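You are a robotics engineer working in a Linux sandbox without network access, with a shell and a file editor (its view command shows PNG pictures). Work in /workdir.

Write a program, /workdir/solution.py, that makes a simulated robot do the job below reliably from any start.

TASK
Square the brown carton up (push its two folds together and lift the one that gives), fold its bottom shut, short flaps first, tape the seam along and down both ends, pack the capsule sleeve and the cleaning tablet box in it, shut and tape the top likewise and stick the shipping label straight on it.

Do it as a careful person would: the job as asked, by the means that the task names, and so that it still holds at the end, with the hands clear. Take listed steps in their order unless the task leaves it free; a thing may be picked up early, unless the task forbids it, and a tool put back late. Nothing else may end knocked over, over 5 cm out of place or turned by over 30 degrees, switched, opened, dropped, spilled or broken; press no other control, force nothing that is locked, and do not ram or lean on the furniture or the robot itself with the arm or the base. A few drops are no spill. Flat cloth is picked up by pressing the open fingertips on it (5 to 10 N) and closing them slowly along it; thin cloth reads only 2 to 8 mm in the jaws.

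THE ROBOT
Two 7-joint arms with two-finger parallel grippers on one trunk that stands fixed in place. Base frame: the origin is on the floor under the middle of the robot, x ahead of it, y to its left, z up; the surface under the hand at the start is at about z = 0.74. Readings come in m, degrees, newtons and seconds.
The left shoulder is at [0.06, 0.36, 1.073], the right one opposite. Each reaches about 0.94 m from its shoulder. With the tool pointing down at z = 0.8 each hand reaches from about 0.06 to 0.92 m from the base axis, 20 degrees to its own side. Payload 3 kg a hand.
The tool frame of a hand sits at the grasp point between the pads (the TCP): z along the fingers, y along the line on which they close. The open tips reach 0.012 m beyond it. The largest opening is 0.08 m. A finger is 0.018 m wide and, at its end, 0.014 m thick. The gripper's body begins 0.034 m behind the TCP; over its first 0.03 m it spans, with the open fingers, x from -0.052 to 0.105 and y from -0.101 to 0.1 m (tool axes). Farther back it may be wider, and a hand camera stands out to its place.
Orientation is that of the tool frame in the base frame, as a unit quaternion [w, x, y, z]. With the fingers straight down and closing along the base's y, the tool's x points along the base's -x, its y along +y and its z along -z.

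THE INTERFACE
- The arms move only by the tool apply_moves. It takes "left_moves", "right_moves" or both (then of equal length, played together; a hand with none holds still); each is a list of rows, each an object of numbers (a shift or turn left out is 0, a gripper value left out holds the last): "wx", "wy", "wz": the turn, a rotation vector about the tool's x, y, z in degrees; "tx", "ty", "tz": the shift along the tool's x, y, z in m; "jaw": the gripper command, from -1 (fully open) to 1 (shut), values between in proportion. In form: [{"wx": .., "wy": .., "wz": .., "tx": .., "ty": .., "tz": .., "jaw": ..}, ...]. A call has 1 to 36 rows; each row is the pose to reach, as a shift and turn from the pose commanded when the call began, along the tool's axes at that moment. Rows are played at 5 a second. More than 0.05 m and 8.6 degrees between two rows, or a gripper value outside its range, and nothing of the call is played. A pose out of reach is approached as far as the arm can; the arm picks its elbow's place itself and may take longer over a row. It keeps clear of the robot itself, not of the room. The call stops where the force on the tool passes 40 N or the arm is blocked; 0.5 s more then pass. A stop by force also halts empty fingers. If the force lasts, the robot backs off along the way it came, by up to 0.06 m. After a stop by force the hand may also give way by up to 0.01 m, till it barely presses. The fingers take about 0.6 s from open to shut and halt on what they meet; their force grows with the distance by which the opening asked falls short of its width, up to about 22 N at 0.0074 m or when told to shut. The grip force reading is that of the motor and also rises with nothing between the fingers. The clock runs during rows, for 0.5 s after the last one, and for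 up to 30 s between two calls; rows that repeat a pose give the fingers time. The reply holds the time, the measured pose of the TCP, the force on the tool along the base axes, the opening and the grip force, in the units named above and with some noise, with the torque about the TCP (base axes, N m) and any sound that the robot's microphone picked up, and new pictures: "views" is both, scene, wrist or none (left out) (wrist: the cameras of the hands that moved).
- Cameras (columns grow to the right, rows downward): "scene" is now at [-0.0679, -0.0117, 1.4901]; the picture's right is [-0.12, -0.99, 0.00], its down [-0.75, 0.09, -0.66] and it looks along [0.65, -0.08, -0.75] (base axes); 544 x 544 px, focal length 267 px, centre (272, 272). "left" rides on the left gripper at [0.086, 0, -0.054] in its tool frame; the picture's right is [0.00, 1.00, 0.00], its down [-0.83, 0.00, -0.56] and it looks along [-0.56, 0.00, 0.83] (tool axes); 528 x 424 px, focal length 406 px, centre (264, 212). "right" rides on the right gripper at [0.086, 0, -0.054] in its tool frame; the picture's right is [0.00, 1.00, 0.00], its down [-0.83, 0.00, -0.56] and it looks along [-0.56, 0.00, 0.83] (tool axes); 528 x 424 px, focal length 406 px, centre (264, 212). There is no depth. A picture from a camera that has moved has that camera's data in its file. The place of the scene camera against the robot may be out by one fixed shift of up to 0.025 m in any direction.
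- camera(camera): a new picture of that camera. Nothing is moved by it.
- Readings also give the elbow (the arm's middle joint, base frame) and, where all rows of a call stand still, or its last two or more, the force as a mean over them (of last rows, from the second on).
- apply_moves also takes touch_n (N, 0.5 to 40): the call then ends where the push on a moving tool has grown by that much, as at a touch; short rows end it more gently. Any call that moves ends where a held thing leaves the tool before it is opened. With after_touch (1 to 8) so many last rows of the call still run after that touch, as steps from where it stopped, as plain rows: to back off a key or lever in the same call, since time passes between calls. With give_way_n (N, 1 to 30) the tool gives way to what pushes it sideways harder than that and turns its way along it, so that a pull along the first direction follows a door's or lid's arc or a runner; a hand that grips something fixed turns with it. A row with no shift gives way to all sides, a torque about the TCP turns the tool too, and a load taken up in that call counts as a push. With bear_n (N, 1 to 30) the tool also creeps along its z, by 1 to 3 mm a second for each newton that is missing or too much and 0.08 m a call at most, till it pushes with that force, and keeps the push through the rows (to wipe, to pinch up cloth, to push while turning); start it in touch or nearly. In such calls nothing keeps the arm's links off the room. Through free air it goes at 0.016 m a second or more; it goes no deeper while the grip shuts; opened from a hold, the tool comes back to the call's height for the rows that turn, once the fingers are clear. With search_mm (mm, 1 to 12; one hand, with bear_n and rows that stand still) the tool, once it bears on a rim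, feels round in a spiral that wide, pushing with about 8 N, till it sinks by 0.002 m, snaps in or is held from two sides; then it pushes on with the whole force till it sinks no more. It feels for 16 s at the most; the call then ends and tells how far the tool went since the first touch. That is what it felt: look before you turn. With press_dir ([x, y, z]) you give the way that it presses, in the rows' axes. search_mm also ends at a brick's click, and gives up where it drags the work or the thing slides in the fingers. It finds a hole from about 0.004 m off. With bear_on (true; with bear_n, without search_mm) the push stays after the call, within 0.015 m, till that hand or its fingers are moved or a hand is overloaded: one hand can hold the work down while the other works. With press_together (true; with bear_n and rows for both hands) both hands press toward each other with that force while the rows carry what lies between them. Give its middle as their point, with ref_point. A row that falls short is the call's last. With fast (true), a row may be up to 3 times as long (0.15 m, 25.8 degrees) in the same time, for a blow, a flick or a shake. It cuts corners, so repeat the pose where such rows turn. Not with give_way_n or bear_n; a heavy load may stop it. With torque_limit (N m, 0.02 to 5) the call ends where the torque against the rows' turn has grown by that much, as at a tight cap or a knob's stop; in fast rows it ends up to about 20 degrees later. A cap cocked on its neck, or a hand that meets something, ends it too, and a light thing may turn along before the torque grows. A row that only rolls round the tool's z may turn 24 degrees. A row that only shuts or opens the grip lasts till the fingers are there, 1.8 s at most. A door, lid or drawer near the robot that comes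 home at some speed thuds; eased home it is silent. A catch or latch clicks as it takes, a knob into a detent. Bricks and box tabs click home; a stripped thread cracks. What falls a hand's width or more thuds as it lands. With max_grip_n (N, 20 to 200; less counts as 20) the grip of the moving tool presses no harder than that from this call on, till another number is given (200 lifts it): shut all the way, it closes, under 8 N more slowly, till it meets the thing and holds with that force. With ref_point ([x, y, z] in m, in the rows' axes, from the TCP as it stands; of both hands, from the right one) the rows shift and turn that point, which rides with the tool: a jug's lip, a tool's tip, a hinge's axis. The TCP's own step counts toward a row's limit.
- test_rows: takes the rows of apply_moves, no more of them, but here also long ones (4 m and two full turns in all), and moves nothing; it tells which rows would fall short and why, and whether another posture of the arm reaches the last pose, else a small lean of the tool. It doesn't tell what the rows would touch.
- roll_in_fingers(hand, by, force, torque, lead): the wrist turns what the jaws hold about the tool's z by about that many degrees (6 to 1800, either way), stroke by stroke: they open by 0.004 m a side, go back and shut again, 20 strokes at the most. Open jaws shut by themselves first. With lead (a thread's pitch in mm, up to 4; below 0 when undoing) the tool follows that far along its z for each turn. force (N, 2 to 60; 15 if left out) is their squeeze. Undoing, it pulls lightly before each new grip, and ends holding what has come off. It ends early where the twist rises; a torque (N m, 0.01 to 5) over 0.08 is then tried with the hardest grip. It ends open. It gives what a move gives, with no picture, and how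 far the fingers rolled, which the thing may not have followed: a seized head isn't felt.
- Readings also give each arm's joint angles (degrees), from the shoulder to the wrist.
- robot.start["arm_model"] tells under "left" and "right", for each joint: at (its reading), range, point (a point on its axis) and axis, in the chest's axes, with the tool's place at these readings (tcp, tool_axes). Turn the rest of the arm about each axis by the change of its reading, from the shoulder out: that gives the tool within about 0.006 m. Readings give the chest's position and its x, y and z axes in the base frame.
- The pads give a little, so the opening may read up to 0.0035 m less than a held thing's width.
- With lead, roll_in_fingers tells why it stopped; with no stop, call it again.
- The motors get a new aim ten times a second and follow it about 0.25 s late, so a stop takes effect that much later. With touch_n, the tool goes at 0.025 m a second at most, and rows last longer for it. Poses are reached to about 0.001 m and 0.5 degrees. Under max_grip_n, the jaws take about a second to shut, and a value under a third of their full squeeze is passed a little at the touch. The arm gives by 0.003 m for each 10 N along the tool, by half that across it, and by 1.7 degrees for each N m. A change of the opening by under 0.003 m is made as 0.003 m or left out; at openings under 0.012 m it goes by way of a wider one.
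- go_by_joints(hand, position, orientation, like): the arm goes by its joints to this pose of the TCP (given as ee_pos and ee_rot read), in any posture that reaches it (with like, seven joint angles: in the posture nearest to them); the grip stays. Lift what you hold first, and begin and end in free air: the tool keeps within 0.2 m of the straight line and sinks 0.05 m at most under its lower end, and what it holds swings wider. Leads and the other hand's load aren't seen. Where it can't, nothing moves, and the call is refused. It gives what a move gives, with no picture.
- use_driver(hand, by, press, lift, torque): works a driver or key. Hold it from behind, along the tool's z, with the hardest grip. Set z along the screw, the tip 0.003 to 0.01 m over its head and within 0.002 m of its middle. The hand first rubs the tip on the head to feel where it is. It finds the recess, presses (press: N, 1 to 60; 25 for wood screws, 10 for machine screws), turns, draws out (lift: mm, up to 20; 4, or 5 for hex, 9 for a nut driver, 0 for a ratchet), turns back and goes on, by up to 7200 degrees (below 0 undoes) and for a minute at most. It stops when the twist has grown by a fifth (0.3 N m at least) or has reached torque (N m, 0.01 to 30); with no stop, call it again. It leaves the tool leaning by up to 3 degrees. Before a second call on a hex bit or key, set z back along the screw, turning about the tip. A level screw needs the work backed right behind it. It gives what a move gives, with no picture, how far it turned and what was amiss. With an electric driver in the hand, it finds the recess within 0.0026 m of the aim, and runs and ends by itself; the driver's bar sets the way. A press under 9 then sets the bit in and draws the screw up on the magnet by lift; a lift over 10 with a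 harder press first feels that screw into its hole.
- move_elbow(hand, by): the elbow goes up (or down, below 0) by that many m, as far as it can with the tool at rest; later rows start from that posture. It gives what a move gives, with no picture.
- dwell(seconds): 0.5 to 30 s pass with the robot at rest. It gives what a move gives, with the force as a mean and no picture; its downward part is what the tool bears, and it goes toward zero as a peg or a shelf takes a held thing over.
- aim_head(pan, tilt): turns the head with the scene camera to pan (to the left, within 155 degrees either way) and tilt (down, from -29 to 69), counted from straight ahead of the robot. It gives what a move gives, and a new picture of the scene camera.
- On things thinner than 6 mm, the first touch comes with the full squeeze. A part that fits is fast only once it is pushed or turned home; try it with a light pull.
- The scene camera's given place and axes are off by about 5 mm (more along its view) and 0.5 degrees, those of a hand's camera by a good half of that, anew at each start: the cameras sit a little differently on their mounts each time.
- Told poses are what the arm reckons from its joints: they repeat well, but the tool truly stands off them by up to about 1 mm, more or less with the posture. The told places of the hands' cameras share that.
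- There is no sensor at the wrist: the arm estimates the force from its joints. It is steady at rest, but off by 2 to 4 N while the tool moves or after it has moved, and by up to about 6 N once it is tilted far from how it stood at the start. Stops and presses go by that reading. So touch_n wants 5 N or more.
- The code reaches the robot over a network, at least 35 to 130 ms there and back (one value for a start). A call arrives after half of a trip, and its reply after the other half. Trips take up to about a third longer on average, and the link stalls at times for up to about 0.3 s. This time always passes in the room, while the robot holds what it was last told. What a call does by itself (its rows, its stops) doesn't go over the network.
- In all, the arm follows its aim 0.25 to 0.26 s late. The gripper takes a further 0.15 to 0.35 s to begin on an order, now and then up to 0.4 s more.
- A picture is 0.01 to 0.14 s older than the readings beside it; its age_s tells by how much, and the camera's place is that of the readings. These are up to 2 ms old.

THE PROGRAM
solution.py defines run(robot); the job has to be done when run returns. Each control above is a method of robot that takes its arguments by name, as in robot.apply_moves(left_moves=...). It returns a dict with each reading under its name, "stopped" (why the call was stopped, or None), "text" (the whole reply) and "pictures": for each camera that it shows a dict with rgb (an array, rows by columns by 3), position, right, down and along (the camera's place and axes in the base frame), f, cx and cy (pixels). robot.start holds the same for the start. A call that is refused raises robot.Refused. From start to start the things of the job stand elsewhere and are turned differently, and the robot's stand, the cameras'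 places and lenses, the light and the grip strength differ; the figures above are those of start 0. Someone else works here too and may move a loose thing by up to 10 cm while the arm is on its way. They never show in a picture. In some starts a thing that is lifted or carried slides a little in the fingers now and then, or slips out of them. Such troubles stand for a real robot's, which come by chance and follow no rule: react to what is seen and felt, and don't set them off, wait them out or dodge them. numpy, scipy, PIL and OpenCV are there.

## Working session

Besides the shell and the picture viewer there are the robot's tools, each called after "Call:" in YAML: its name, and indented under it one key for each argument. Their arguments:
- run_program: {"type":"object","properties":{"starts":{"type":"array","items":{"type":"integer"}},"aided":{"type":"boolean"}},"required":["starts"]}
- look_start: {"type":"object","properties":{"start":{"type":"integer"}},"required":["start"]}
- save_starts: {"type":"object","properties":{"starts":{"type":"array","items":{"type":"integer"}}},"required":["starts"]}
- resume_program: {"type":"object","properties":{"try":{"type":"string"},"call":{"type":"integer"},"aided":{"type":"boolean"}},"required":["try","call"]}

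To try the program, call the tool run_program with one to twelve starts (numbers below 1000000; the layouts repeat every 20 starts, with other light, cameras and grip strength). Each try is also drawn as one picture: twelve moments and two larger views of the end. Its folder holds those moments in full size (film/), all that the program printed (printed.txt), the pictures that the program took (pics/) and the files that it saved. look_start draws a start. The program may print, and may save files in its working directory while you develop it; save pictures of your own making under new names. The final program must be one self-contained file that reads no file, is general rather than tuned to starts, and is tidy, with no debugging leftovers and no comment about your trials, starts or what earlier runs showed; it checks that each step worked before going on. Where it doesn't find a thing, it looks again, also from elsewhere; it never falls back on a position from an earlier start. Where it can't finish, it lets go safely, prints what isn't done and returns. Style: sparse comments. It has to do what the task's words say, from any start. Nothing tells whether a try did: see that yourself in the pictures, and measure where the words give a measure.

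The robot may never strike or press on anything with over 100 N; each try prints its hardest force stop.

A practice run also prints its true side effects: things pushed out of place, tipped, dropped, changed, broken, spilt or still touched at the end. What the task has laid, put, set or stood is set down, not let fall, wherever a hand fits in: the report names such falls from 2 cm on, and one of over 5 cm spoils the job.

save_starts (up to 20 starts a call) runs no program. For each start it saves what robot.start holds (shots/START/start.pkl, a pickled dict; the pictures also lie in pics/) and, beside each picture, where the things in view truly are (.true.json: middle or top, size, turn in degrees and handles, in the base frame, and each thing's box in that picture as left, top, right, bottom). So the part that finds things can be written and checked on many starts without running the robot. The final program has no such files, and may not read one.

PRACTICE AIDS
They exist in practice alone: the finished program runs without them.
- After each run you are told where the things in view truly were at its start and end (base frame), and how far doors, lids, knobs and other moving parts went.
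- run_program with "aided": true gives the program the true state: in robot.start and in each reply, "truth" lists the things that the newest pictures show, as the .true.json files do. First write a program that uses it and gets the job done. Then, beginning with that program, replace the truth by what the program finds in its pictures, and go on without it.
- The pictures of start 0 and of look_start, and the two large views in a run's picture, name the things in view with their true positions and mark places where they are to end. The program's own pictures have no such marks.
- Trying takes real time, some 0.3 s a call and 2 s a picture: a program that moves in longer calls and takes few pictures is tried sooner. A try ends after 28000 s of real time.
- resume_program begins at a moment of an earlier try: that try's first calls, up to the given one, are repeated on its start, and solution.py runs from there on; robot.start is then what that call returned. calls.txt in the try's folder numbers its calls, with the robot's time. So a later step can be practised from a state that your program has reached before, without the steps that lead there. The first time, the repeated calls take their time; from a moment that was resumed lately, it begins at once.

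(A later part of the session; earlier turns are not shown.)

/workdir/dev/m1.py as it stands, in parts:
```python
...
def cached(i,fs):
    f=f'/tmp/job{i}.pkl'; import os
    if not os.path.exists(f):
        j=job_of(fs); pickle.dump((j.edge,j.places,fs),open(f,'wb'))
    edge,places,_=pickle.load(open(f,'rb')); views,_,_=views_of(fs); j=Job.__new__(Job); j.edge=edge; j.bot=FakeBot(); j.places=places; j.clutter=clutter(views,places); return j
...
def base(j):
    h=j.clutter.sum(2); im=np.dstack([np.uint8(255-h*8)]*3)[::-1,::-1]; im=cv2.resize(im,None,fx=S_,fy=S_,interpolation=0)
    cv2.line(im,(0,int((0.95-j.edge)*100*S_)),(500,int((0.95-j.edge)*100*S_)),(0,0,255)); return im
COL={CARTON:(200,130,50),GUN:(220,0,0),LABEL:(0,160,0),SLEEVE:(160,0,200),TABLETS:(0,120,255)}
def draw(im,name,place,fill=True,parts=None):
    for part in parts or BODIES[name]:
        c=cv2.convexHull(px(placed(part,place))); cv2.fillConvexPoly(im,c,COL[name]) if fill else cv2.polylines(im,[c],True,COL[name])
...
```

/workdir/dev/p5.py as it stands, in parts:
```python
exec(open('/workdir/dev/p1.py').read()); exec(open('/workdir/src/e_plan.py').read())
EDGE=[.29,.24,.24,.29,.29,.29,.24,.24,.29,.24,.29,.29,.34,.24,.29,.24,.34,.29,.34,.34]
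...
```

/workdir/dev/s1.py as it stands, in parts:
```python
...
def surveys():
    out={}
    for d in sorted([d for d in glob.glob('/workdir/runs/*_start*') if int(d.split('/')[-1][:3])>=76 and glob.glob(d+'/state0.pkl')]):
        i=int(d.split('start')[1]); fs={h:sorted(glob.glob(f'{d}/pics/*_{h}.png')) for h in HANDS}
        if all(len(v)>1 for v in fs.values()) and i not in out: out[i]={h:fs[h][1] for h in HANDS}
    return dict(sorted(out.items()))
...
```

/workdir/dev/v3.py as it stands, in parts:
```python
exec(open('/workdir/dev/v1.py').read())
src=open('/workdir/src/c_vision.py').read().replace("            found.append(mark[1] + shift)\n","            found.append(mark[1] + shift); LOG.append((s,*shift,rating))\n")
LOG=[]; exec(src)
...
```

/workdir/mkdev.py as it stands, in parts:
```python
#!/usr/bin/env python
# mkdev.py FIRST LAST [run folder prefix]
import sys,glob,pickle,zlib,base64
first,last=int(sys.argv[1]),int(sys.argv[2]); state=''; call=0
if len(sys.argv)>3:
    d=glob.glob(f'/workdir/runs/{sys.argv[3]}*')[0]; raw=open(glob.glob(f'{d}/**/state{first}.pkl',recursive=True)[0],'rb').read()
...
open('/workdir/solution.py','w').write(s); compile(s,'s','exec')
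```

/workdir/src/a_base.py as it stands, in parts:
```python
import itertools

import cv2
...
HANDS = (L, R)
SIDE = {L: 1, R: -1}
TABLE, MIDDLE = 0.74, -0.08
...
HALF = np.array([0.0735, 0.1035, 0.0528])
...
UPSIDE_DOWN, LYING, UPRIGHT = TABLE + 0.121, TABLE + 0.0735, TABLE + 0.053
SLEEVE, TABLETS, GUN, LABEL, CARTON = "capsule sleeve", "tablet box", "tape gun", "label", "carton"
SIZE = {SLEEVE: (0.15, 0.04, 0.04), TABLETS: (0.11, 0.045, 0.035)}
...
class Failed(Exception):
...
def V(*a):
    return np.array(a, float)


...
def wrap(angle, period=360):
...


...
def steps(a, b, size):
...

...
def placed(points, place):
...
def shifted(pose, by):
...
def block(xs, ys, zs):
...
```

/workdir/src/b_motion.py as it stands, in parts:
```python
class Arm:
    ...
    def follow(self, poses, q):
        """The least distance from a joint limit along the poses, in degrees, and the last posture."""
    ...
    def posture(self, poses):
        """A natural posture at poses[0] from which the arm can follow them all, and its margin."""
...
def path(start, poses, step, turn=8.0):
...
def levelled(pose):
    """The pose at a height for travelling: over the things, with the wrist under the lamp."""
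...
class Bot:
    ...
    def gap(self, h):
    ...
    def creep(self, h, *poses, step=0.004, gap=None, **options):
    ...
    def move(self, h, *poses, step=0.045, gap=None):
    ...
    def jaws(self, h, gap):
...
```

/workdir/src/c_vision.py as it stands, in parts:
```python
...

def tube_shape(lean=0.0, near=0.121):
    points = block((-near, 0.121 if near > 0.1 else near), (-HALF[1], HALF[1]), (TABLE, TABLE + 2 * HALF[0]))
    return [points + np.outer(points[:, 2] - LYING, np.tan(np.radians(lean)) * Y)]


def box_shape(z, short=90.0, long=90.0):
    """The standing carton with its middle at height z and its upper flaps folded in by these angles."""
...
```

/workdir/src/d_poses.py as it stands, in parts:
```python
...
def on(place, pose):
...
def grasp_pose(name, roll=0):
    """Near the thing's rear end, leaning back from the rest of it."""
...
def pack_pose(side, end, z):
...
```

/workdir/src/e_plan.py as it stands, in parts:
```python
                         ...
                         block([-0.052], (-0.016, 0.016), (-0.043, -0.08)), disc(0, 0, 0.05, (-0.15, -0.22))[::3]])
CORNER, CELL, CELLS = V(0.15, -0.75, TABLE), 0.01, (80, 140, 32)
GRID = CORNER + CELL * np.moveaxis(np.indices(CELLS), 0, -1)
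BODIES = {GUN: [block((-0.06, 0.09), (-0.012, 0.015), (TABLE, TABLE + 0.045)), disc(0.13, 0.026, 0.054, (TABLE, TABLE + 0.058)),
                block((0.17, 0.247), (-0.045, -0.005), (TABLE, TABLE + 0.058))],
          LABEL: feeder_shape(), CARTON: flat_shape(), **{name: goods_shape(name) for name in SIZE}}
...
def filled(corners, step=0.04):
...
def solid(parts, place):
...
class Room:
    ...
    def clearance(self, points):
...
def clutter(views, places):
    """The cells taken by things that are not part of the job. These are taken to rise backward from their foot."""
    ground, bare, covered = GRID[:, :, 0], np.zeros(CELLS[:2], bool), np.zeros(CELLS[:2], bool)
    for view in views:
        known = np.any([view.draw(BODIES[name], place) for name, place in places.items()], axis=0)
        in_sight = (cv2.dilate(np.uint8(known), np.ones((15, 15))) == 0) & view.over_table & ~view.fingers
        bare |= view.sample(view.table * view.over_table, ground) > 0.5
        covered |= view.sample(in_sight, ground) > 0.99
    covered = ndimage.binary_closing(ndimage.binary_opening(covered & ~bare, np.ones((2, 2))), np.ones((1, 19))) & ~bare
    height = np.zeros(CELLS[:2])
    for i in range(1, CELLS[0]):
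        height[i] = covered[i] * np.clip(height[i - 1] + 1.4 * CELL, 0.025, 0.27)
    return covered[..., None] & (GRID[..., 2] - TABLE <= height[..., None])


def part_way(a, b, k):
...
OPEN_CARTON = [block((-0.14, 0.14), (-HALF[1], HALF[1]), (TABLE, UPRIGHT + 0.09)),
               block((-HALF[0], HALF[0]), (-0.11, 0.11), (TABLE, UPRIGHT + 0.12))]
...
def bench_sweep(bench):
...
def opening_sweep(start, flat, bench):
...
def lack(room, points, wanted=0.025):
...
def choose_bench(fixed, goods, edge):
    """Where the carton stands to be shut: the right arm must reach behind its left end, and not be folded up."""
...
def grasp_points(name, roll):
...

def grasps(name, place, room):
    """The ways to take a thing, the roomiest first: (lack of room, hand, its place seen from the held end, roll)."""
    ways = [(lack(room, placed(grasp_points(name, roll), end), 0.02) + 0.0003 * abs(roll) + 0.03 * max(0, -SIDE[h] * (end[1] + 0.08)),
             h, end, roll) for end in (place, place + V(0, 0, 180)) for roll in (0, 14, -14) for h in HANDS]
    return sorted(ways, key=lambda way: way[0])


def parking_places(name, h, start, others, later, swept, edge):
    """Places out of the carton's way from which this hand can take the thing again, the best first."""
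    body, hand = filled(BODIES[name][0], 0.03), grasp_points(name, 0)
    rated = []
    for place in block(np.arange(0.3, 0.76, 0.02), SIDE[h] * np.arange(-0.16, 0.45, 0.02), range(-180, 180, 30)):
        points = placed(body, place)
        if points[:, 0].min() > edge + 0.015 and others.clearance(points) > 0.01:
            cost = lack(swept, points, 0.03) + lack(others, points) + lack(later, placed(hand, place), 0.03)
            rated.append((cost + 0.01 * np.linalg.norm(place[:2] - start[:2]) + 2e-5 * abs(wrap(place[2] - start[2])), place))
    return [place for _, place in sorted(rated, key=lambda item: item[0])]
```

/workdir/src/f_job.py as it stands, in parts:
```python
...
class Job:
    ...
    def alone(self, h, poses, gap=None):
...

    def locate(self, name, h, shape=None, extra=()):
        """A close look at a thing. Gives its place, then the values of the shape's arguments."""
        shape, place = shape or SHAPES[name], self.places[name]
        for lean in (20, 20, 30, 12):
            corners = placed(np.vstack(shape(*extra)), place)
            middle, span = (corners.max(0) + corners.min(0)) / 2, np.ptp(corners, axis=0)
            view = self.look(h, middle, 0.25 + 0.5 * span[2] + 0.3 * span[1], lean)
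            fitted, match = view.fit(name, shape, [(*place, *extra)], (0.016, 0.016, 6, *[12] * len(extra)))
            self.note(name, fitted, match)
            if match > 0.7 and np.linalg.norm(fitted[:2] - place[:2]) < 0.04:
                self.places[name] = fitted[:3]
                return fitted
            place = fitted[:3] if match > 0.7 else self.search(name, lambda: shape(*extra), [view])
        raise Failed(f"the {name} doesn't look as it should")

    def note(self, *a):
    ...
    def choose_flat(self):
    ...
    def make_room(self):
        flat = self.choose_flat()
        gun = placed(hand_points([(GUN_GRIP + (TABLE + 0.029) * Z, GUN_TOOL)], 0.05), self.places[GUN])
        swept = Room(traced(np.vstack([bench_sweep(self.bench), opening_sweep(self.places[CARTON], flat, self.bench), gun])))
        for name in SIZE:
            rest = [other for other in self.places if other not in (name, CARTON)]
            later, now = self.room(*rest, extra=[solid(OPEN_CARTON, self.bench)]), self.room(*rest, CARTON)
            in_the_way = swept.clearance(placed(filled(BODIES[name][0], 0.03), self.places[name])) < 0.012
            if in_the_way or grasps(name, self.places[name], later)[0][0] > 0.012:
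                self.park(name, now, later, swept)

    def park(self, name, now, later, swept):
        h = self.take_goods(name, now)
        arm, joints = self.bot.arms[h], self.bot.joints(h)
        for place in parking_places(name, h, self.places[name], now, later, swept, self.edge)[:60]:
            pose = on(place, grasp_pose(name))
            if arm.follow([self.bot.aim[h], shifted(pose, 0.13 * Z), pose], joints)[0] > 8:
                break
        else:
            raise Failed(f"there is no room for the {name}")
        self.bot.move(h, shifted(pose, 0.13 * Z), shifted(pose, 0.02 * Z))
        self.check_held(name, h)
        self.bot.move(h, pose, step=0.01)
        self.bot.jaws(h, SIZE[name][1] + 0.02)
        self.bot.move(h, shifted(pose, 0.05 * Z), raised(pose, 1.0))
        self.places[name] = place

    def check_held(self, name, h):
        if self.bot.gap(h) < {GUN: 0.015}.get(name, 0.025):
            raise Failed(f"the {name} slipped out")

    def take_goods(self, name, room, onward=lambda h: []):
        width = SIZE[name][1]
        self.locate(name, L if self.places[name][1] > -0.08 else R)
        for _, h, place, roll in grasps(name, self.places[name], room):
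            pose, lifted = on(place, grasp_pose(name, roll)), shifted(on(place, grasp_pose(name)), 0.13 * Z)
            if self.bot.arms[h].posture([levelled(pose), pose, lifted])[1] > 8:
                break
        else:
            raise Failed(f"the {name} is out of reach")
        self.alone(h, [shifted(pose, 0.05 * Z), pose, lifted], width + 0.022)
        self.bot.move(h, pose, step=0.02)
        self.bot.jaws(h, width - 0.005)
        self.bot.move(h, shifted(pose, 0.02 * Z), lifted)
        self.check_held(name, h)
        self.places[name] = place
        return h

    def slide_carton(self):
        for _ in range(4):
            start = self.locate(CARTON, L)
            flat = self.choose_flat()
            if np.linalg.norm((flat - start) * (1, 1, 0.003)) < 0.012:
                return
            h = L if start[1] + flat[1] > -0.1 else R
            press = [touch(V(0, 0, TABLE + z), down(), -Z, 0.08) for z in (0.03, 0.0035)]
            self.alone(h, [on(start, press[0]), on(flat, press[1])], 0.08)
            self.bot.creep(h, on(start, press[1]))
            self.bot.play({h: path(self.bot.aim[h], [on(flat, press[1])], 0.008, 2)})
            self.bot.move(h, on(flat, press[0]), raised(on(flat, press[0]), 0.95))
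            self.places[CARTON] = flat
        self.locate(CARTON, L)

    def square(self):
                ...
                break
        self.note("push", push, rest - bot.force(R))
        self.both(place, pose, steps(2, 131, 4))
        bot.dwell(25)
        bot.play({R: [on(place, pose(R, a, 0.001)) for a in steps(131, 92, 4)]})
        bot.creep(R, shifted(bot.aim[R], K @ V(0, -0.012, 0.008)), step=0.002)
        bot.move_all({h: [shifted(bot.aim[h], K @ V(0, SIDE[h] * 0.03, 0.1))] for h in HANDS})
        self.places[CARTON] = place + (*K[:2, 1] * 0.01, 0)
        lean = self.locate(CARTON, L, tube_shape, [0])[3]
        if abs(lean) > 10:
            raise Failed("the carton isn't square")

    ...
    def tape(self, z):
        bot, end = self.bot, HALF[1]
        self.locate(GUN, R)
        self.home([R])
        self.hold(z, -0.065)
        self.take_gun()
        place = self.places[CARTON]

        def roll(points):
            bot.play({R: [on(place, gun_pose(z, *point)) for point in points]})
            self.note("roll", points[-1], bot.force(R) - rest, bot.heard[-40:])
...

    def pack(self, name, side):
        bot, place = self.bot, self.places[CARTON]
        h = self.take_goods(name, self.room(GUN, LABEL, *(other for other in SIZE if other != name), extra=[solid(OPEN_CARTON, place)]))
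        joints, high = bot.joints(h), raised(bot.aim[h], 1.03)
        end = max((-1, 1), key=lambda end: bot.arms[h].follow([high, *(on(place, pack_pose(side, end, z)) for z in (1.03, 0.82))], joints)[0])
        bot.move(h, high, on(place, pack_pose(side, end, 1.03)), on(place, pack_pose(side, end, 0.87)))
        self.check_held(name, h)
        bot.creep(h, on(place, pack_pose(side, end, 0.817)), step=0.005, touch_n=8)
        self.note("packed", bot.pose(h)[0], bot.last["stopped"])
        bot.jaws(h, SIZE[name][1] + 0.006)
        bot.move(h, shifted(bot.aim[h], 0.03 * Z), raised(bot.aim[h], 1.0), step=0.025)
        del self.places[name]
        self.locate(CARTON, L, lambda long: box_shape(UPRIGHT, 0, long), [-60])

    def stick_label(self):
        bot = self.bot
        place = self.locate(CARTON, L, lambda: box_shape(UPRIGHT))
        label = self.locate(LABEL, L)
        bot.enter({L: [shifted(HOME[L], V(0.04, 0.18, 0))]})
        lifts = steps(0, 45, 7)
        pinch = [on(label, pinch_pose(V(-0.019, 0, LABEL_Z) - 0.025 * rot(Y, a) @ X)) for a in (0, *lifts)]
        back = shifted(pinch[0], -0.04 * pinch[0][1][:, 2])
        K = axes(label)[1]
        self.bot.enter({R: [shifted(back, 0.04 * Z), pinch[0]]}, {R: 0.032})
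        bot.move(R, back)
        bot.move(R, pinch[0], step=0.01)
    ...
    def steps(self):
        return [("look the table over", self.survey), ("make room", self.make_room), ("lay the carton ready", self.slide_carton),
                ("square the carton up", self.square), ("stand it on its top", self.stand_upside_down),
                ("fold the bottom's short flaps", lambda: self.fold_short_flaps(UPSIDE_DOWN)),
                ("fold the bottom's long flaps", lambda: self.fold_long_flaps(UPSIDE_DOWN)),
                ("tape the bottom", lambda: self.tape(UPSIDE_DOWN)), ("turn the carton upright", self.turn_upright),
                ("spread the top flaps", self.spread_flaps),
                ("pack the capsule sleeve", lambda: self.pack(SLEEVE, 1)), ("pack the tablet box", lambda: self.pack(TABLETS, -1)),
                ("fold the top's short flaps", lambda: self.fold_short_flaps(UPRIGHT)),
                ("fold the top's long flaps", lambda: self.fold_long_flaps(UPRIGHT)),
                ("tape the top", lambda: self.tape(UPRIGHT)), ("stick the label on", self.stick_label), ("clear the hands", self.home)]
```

View /tmp/m.png

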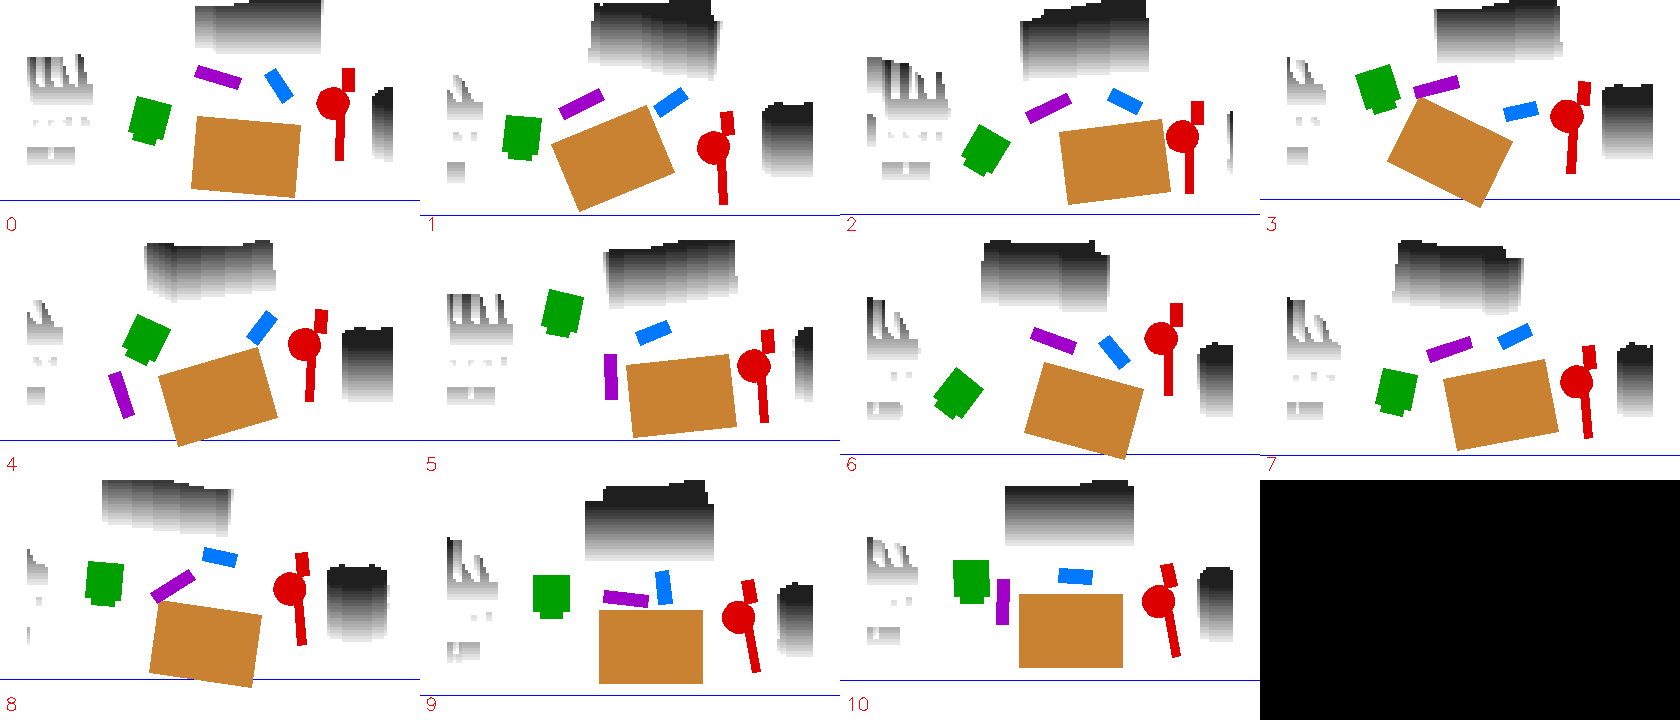

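```bash
cd /workdir && python - <<'EOF'
p='/workdir/src/c_vision.py'; s=open(p).read()
s=s.replace('''def tube_shape(lean=0.0, near=0.121):
    points = block((-near, 0.121 if near > 0.1 else near), (-HALF[1], HALF[1]), (TABLE, TABLE + 2 * HALF[0]))''','''def tube_shape(lean=0.0, far=0.121):
    points = block((-0.121, far), (-HALF[1], HALF[1]), (TABLE, TABLE + 2 * HALF[0]))''')
open(p,'w').write(s)

p='/workdir/src/e_plan.py'; s=open(p).read()
s=s.replace("height[i - 1] + 1.4 * CELL","height[i - 1] + 1.9 * CELL")
old=s[s.index('def grasps('):]
new='''def grasps(name, place, room):
    """The ways to take a thing, the roomiest first: (lack of room, hand, its place seen from the held end, roll)."""
    ways = [(lack(room, placed(grasp_points(name, roll), end), 0.02) + 0.0003 * abs(roll) + 0.02 * max(0, SIDE[h] * (MIDDLE - end[1])),
             h, end, roll) for end in (place, place + V(0, 0, 180)) for roll in (0, 14, -14) for h in HANDS]
    return sorted(ways, key=lambda way: way[0])


def parkings(name, start, now, later, swept, edge):
    """Ways to set a thing down clear of the carton's way, where it can be taken again: (hand, end, roll, place)."""
    body, hand = filled(BODIES[name][0], 0.03), grasp_points(name, 0)
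    spots = []
    for place in block(np.arange(0.28, 0.74, 0.02), np.arange(-0.44, 0.45, 0.02), range(-180, 180, 30)):
        points = placed(body, place)
        if points[:, 0].min() > edge + 0.015 and now.clearance(points) > 0.01 and swept.clearance(points) > 0:
            room = lack(swept, points, 0.03) + lack(now, points) + lack(later, placed(hand, place), 0.03)
            spots.append((room + 0.03 * max(0, place[0] - 0.58), place))
    spots = sorted(spots, key=lambda spot: spot[0])[:500]
    ways = [(cramped + cost + 0.005 * np.linalg.norm(place[:2] - end[:2]) + 3e-5 * abs(wrap(place[2] - end[2])), h, end, roll, place)
            for cramped, h, end, roll in grasps(name, start, now) for cost, place in spots if SIDE[h] * place[1] > -0.16]
    load = np.vstack([hand, body]) + CARRY * Z
    for _, h, end, roll, place in sorted(ways, key=lambda way: way[0]):
        place = V(*place[:2], end[2] + wrap(place[2] - end[2]))
        if min(now.clearance(placed(load, part_way(end, place, k))) for k in steps(0, 1, 0.125)) > 0.015:
            yield h, end, roll, place


'''
s=s.replace(old,new)
s=s.replace("CORNER, CELL, CELLS =","CARRY = 0.12\nCORNER, CELL, CELLS =")
open(p,'w').write(s)

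p='/workdir/src/f_job.py'; s=open(p).read()
old=s[s.index('    def park(self'):s.index('    def slide_carton')]
new='''    def park(self, name, now, later, swept):
        self.locate(name)
        ways = ((h, end, roll, [shifted(on(place, grasp_pose(name)), up * Z) for up in (CARRY, 0.02, 0)], place)
                for h, end, roll, place in parkings(name, self.places[name], now, later, swept, self.edge))
        h, _, _, (high, low, pose), place = self.take_goods(name, ways)
        self.bot.move(h, high, low)
        self.check_held(name, h)
        self.bot.move(h, pose, step=0.01)
        self.bot.jaws(h, SIZE[name][1] + 0.02)
        self.bot.move(h, shifted(pose, 0.05 * Z), levelled(pose))
        self.places[name] = place

    def check_held(self, name, h):
        if self.bot.gap(h) < {GUN: 0.015}.get(name, 0.025):
            raise Failed(f"the {name} slipped out")

    def take_goods(self, name, ways):
        """Picks a thing up in the first of these ways (hand, end, roll, onward poses, ...) that the arm can follow."""
        width, tried = SIZE[name][1], collections.Counter()
        for way in ways:
            h, end, roll, onward = way[:4]
            tried[h, end[2]] += 1
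            pose, lifted = on(end, grasp_pose(name, roll)), shifted(on(end, grasp_pose(name)), CARRY * Z)
            if tried[h, end[2]] < 9 and self.bot.arms[h].posture([levelled(pose), pose, lifted, *onward])[1] > 8:
                break
        else:
            raise Failed(f"the {name} is out of reach")
        self.note("take", h, end, roll, way[-1])
        self.alone(h, [shifted(pose, 0.05 * Z), pose, lifted, *onward], width + 0.022)
        self.bot.move(h, pose, step=0.02)
        self.bot.jaws(h, width - 0.005)
        self.bot.move(h, shifted(pose, 0.02 * Z), lifted)
        self.check_held(name, h)
        return way

'''
s=s.replace(old,new)
old=s[s.index('    def pack(self'):s.index('        self.check_held(name, h)\n        bot.creep(h, on(place, pack_pose')]
new='''    def pack(self, name, side):
        bot, place = self.bot, self.places[CARTON]
        room = self.room(GUN, LABEL, *(other for other in SIZE if other != name), extra=[solid(OPEN_CARTON, place)])
        ways = []
        for _, h, end, roll in grasps(name, self.locate(name), room):
            for way in sorted((-1, 1), key=lambda way: abs(wrap(90 * way + end[2] - place[2] - 180))):
                ways.append((h, end, roll, [levelled(on(end, grasp_pose(name))), *(on(place, pack_pose(side, way, z)) for z in (1.03, 0.87, 0.817))]))
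        h, _, _, (*over, inside) = self.take_goods(name, ways)
        bot.move(h, *over)
'''
s=s.replace(old,new)
s=s.replace("bot.creep(h, on(place, pack_pose(side, end, 0.817)), step=0.005, touch_n=8)","bot.creep(h, inside, step=0.005, touch_n=8)")
s=s.replace('''    def locate(self, name, h, shape=None, extra=()):''','''    def locate(self, name, shape=None, extra=()):''')
s=s.replace('''        for lean in (20, 20, 30, 12):
''','''        for lean in (20, 20, 30, 12):
            h = L if place[1] > -0.2 else R
''')
s=s.replace("self.locate(CARTON, L, ","self.locate(CARTON, ").replace("self.locate(CARTON, L)","self.locate(CARTON)").replace("self.locate(GUN, R)","self.locate(GUN)").replace("self.locate(LABEL, L)","self.locate(LABEL)")
s=s.replace('self.note("take", h, end, roll, way[-1])','self.note("take", h, str(end.round(2)), roll, str(way[4].round(2)) if len(way) > 4 else "", sum(tried.values()))')
open(p,'w').write(s)
p='/workdir/src/a_base.py'; s=open(p).read()
s=s.replace("import itertools\n","import collections\nimport itertools\n")
open(p,'w').write(s)
EOF
python - <<'EOF'
import sys; sys.path.insert(0,'/workdir/dev')
from s1 import *
for way in (-1,1):
    r=pack_pose(1,way,1)[1]; print(way,r[:,0].round(2), np.degrees(np.arctan2(r[1,0],r[0,0])))
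print(grasp_pose(SLEEVE)[1][:,0])
EOF
./mkdev.py 8 17 083_start9
```

```text
-1 [-0. -1. -0.] -90.00000000000001
1 [-0.  1. -0.] 90.00000000000001
[ 0.883 -0.     0.469]
083_start9 call 133
```

```bash
cd /workdir && sed -i 's/abs(wrap(90 \* way + end\[2\] - place\[2\] - 180))/abs(wrap(90 * way + place[2] - end[2]))/' src/f_job.py && ./mkdev.py 8 17 083_start9
```

```text
083_start9 call 133
```

Call:
resume_program:
  try: "083_start9"
  call: 133
  aided: true

```text
start 9: the program ran to its end; ended at 551 s after 60 calls; force stops 0; side effects: capsule sleeve was let fall 2 cm into its place; picture: runs/084_start9/film.png
truly, at the start (base frame, m): capsule sleeve middle [0.553, -0.036, 0.76], turned -96.0 degrees; brown carton inside top [0.35, -0.05, 0.813], turned -90.0 degrees; cleaning tablet box middle [0.594, -0.161, 0.757], turned -174.0 degrees; shipping label middle [0.545, 0.21, 0.815], turned -90.0 degrees; label feeder middle [0.571, 0.21, 0.777], turned -90.0 degrees; leaflet middle [0.769, -0.12, 0.873], turned -90.0 degrees; long dark post middle [0.565, 0.405, 0.832], turned -90.0 degrees; brown carton back top flap middle [0.481, -0.19, 0.751], turned to 0.0 degrees (shut 90.0, open 0.0); long dark post middle [0.565, 0.455, 0.832], turned -90.0 degrees; red tape gun middle [0.459, -0.426, 0.769], turned 10.0 degrees; brown carton back wall middle [0.395, -0.19, 0.751], turned to 178.0 degrees (shut 90.0, open 0.0); brown carton left top flap middle [0.477, -0.02, 0.748], turned to 0.0 degrees (shut 90.0, open 0.0); short pale post middle [0.565, 0.505, 0.818], turned -90.0 degrees; brown carton left wall middle [0.395, -0.02, 0.748], turned to 2.0 degrees (shut 90.0, open 0.0); post rack middle [0.565, 0.48, 0.758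], turned -90.0 degrees; brass thumb nut middle [0.485, 0.465, 0.75], turned -90.0 degrees
truly, at the end (base frame, m): brown carton middle [0.499, -0.09, 0.792], turned -84.0 degrees; capsule sleeve middle [0.456, -0.092, 0.767], turned 93.0 degrees; brown carton inside top [0.428, -0.098, 0.748], turned -84.0 degrees; cleaning tablet box middle [0.741, -0.399, 0.757], turned -149.0 degrees; shipping label middle [0.545, 0.21, 0.815], turned -90.0 degrees; red tape gun middle [0.461, -0.426, 0.769], turned 11.0 degrees; long dark post middle [0.565, 0.405, 0.832], turned -90.0 degrees; long dark post middle [0.565, 0.455, 0.832], turned -90.0 degrees; leaflet middle [0.78, -0.124, 0.873], turned -87.0 degrees; short pale post middle [0.565, 0.505, 0.818], turned -90.0 degrees; brass thumb nut middle [0.485, 0.465, 0.75], turned -90.0 degrees; pale shelf middle [0.37, 0.52, 0.745], turned -90.0 degrees; folded orange t-shirt middle [0.472, -0.635, 0.791], turned -90.0 degrees; brown carton right top flap middle [0.439, -0.202, 0.875], turned to -0.0 degrees (shut 90.0, open 0.0); short pale post middle [0.565, 0.555, 0.818], turned -90.0 degrees; folded orange t-shirt middle [0.472, -0.64, 0.771], turned -89.0 degrees
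truly, parts that move: brown carton back top flap turns from 90 (shut) to 0 (open) degrees: 0 at the start, -111.7 to 1.6 on the way, -63.5 at the end; brown carton back wall turns from 90 (shut) to 0 (open) degrees: 178 at the start, 92 to 178 on the way, 92.6 at the end; brown carton left top flap turns from 90 (shut) to 0 (open) degrees: 0 at the start, 0 to 0 on the way, -0 at the end; brown carton left wall turns from 90 (shut) to 0 (open) degrees: 2 at the start, 2 to 88 on the way, 87.4 at the end; brown carton front bottom flap turns from 90 (shut) to 0 (open) degrees: 0.1 at the start, 0.1 to 90.3 on the way, 90.3 at the end; brown carton back bottom flap turns from 90 (shut) to 0 (open) degrees: 0 at the start, 0 to 90.4 on the way, 90.3 at the end; brown carton left bottom flap turns from 90 (shut) to 0 (open) degrees: 89 at the start, 88.9 to 90.6 on the way, 90 at the end; brown carton right bottom flap turns from 90 (shut) to 0 (open) degrees: 92.4 at the start, 90 to 92.4 on the way, 90 at the end
8 turn the carton upright t0 c133
  J l 78 -4 -30 139 -17 17 21 > 37 -22 -5 143 12 68 24 low 1.01 lamp 0.13
  car 0.432 -0.102 [3.2] m0.93 err 0 2 -0.7 bb90 bw93 lb90 lw87
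  squeeze [0 3 0] [ 0 -3  0]
  down [ 0  2 -1] [-1 -4  2]
  car 0.454 -0.107 [0.5] m0.95 err ? lb90 lt-0 lw87
  J l 47 -1 3 121 17 65 39 > 26 -24 -3 161 99 45 -3 low 0.96 lamp 0.12
  squeeze [1 3 0] [ 0 -3  0]
  down [-1  3  5] [-1 -5  3]
  car 0.429 -0.110 [4.9] m0.96 err -1 1 1.0 bt1 bw93 lt-0 lw87
9 spread the top flaps t463 c159
  J l 32 -1 18 121 18 65 38 > 46 -32 -5 162 -43 36 78 low 1.02 lamp 0.13
  J r 1 -40 -17 156 -13 64 -6 > 18 1 -9 121 2 88 -176 low 1.02 lamp 0.95
  bent [2 0 6] [-2  0  5]
  J r 22 17 4 100 8 89 -161 > -17 -38 -1 156 0 62 -17 low 1.02 lamp 0.04
  car 0.430 -0.109 [  6.1 -66.9] m0.96 err 1 1 1.0 bt-64 bw93 lt-0 lw87
10 pack the capsule sleeve t504 c175
  cap 0.441 0.260 [-89.3] m0.83 err -0 1 0.7 
  take left [  0.44   0.26 -89.34] 0  2
  packed [ 0.457 -0.142 0.82 ] None
  car 0.430 -0.100 [  7.3 -69.6] m0.86 err 2 1 1.1 bt-64 bw93 lt-0 lw87
11 pack the tablet box t539 c187
  J l 47 -1 2 121 17 65 38 > -2 -42 2 158 2 64 -2 low 1.04 lamp 0.09
  tab 0.740 -0.400 [30.8] m0.99 err -1 -1 -0.2 
FAILED [1239, 1137, 1088, 900] ['<lambda>', 'pack', 'take_goods'] the tablet box is out of reach
[(array([0.38, 0.36, 1.06]), [-2.2, -41.7, 2.1, 158.1, 1.6, 63.6, -1.5]), (array([ 0.71 , -0.428,  0.96 ]), [-10.0, 34.0, 3.4, 84.0, 3.0, 77.4, -11.7])]
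```

```bash
cd /workdir && python - <<'EOF'
p='/workdir/src/e_plan.py'; s=open(p).read()
old=s[s.index('def grasps('):]
new='''Way = collections.namedtuple("Way", "cramped hand end roll onward goal")


def grasps(name, place, room):
    """The ways to take a thing, the roomiest first. `end` is its place as seen from the end that is held."""
    ways = [Way(lack(room, placed(grasp_points(name, roll), end), 0.02) + 0.0003 * abs(roll) + 0.02 * max(0, SIDE[h] * (MIDDLE - end[1])),
                h, end, roll, [], None) for end in (place, place + V(0, 0, 180)) for roll in (0, 14, -14) for h in HANDS]
    return sorted(ways, key=lambda way: way.cramped)


def packings(name, start, room, carton):
    for way in grasps(name, start, room):
        for heading in sorted((-1, 1), key=lambda heading: abs(wrap(90 * heading + carton[2] - way.end[2]))):
            inside = [on(carton, pack_pose(1 if name == SLEEVE else -1, heading, z)) for z in (1.03, 0.87, 0.817)]
            yield way._replace(onward=[levelled(on(way.end, grasp_pose(name))), *inside])


def parkings(name, start, now, later, swept, edge):
    """Ways to set a thing down clear of the carton's path, where it can be taken again."""
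    body, hand = filled(BODIES[name][0], 0.03), grasp_points(name, 0)
    spots = []
    for place in block(np.arange(0.28, 0.74, 0.02), np.arange(-0.44, 0.45, 0.02), range(-180, 180, 30)):
        points = placed(body, place)
        if points[:, 0].min() > edge + 0.015 and now.clearance(points) > 0.01 and swept.clearance(points) > 0:
            cramped = lack(swept, points, 0.03) + lack(now, points) + lack(later, placed(hand, place), 0.03)
            spots.append((cramped + 0.03 * max(0, place[0] - 0.58), place))
    spots = sorted(spots, key=lambda spot: spot[0])[:500]
    ways = [way._replace(cramped=way.cramped + cost + np.linalg.norm(wrap(place - way.end) * (0.005, 0.005, 3e-5)), goal=place)
            for way in grasps(name, start, now) for cost, place in spots if SIDE[way.hand] * place[1] > -0.16]
    load = np.vstack([hand, body]) + CARRY * Z
    for way in sorted(ways, key=lambda way: way.cramped):
        if min(now.clearance(placed(load, way.end + k * wrap(way.goal - way.end))) for k in steps(0, 1, 0.125)) > 0.015:
            pose = on(way.goal, grasp_pose(name))
            yield way._replace(onward=[shifted(pose, CARRY * Z), shifted(pose, 0.02 * Z), pose, levelled(pose)])


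def first_in_reach(name, ways, arms):
    tried = collections.Counter()
    for way in ways:
        pose, kind = on(way.end, grasp_pose(name, way.roll)), (way.hand, way.end[2], way.onward[-1][1][0, 0] > 0)
        tried[kind] += 1
        lifted = shifted(on(way.end, grasp_pose(name)), CARRY * Z)
        if tried[kind] < 7 and arms[way.hand].posture([levelled(pose), pose, lifted, *way.onward])[1] > 8:
            return way


'''
s=s.replace(old,new)
open(p,'w').write(s)

p='/workdir/src/f_job.py'; s=open(p).read()
old=s[s.index('            if in_the_way or grasps'):s.index('    def slide_carton')]
new='''            way = None if in_the_way else first_in_reach(name, packings(name, self.places[name], later, self.bench), self.bot.arms)
            if way is None or way.cramped > 0.012:
                self.park(name, now, later, swept)

    def park(self, name, now, later, swept):
        way = self.take_goods(name, parkings(name, self.locate(name), now, later, swept, self.edge))
        h, (high, low, pose, away) = way.hand, way.onward
        self.bot.move(h, high, low)
        self.check_held(name, h)
        self.bot.move(h, pose, step=0.01)
        self.bot.jaws(h, SIZE[name][1] + 0.02)
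        self.bot.move(h, shifted(pose, 0.05 * Z), away)
        self.places[name] = way.goal

    def check_held(self, name, h):
        if self.bot.gap(h) < {GUN: 0.015}.get(name, 0.025):
            raise Failed(f"the {name} slipped out")

    def take_goods(self, name, ways):
        way = first_in_reach(name, ways, self.bot.arms)
        if way is None:
            raise Failed(f"the {name} is out of reach")
        h, width = way.hand, SIZE[name][1]
        pose, lifted = on(way.end, grasp_pose(name, way.roll)), shifted(on(way.end, grasp_pose(name)), CARRY * Z)
        self.note("take", h, str(way.end.round(2)), way.roll, way.cramped, "" if way.goal is None else str(way.goal.round(2)))
        self.alone(h, [shifted(pose, 0.05 * Z), pose, lifted, *way.onward], width + 0.022)
        self.bot.move(h, pose, step=0.02)
        self.bot.jaws(h, width - 0.005)
        self.bot.move(h, shifted(pose, 0.02 * Z), lifted)
        self.check_held(name, h)
        return way

'''
s=s.replace(old,new)
old=s[s.index('    def pack(self'):s.index('        bot.move(h, *over)')]
new='''    def pack(self, name):
        bot, place = self.bot, self.places[CARTON]
        room = self.room(GUN, LABEL, *(other for other in SIZE if other != name), extra=[solid(OPEN_CARTON, place)])
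        way = self.take_goods(name, packings(name, self.locate(name), room, place))
        h, (*over, inside) = way.hand, way.onward
'''
s=s.replace(old,new).replace("self.pack(SLEEVE, 1)","self.pack(SLEEVE)").replace("self.pack(TABLETS, -1)","self.pack(TABLETS)")
open(p,'w').write(s)
EOF
cat > dev/m2.py <<'EOF'
from m1 import *
import time
ims=[]; S=surveys(); want=[int(a) for a in sys.argv[1:]] or list(S)
for i in want:
    j=cached(i,S[i]); im=base(j); t0=time.time()
    for n,p in j.places.items(): draw(im,n,p)
    j.bench=choose_bench(j.room(GUN,LABEL),j.room(*SIZE),j.edge); log=[]
    def park(name,now,later,swept):
        w=first_in_reach(name,parkings(name,j.places[name],now,later,swept,j.edge),ARM)
        if w is None: log.append(name[:3]+' NONE'); return
        log.append(f'{name[:3]} {w.hand[0]} c{w.cramped*1000:.0f} r{w.roll} {w.goal.round(2)}'); j.places[name]=w.goal; draw(im,name,w.goal,False)
    j.park=park; j.make_room(); flat=j.choose_flat(); draw(im,CARTON,flat,False); COL['b']=(0,0,0); draw(im,'b',j.bench,False,box_shape(UPRIGHT)[:1])
    fixed=j.room(GUN,LABEL); goods=j.room(*SIZE); s=''
    for name in SIZE:
        w=first_in_reach(name,packings(name,j.places[name],j.room(GUN,LABEL,*([TABLETS] if name==SLEEVE else []),extra=[solid(OPEN_CARTON,j.bench)]),j.bench),ARM); s+=' NONE' if w is None else f' {w.hand[0]}{w.cramped*1000:.0f}'
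    cl=[1000*r.clearance(sw) for sw in (bench_sweep(j.bench),opening_sweep(j.places[CARTON],flat,j.bench)) for r in (fixed,goods)]
    print(i,j.bench,flat.round(3),'cl',np.int32(cl),'|',' | '.join(log),'| pack',s,'%.0fs'%(time.time()-t0),flush=True)
    cv2.putText(im,str(i),(5,230),0,.6,(255,0,0)); ims.append(im)
ims+=[ims[0]*0]*(-len(ims)%4); Image.fromarray(np.vstack([np.hstack(ims[k:k+4]) for k in range(0,len(ims),4)])).save('/tmp/m.png')
EOF
cd dev && python m2.py
```

```text
0 [ 0.43 -0.16 -2.  ] [ 0.43  -0.165  5.   ] cl [10 64 20 56] | tab r c27 r0 [ 0.64 -0.26 90.  ] | pack  l7 r0 11s
1 [ 0.43 -0.07 -2.  ] [ 0.46 -0.03 15.  ] cl [ 5  1  0 18] | tab r c37 r-14 [   0.6    -0.44 -180.  ] | pack  r11 r0 10s
2 [ 0.44 -0.17 -2.  ] [ 0.475 -0.18  20.   ] cl [17 29 20 42] | cap r c6 r0 [ 0.3   0.14 90.  ] | tab r c6 r0 [  0.6    0.14 120.  ] | pack  l0 l0 6s
3 [ 0.42 -0.07 -5.  ] [ 0.445  0.    -5.   ] cl [23 36 26 13] | cap l c28 r0 [  0.38   0.42 150.  ] | tab r c8 r0 [   0.62   -0.18 -150.  ] | pack  l0 r0 6s
4 [ 0.42 -0.11 -2.  ] [ 0.43  -0.075 10.   ] cl [10 32 22 22] | cap l c14 r14 [   0.42    0.3  -150.  ] | tab r c8 r0 [   0.64   -0.24 -150.  ] | pack  l0 r0 7s
5 [ 0.43 -0.11 -2.  ] [ 0.445 -0.15   0.   ] cl [26 40 26 37] | cap l c1 r0 [0.5 0.2 0. ] | tab r c4 r0 [  0.66  -0.36 -60.  ] | pack  l0 r0 6s
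6 [ 0.43 -0.13 -2.  ] [ 0.43  -0.135  5.   ] cl [32 31 28 22] | tab l c11 r-14 [ 0.3   0.16 60.  ] | pack  l10 l0 9s
7 [ 0.43 -0.12 -2.  ] [  0.46  -0.12 -15.  ] cl [ 8 58 10 71] | cap l c2 r0 [  0.58   0.26 150.  ] | tab r c4 r0 [  0.66  -0.38 -90.  ] | pack  l0 r0 5s
8 [ 0.42 -0.05 -2.  ] [ 0.415 -0.03   5.   ] cl [ 8 43 22 44] | cap l c2 r0 [  0.36   0.4  120.  ] | tab r c4 r0 [ 0.7  -0.12 90.  ] | pack  l0 r0 7s
9 [ 0.43 -0.11  4.  ] [ 0.4  -0.09  5.  ] cl [17 20 22  8] | cap l c2 r0 [  0.44   0.26 -90.  ] | tab r c62 r0 [   0.3     0.14 -120.  ] | pack  l0 r4 11s
10 [ 0.435 -0.1   -2.   ] [ 0.446 -0.121  0.   ] cl [ 18 -11  26 -20] | cap r c24 r0 [0.42 0.14 0.  ] | tab r c8 r0 [ 0.66 -0.26 60.  ] | pack  r4 r45 11s
```

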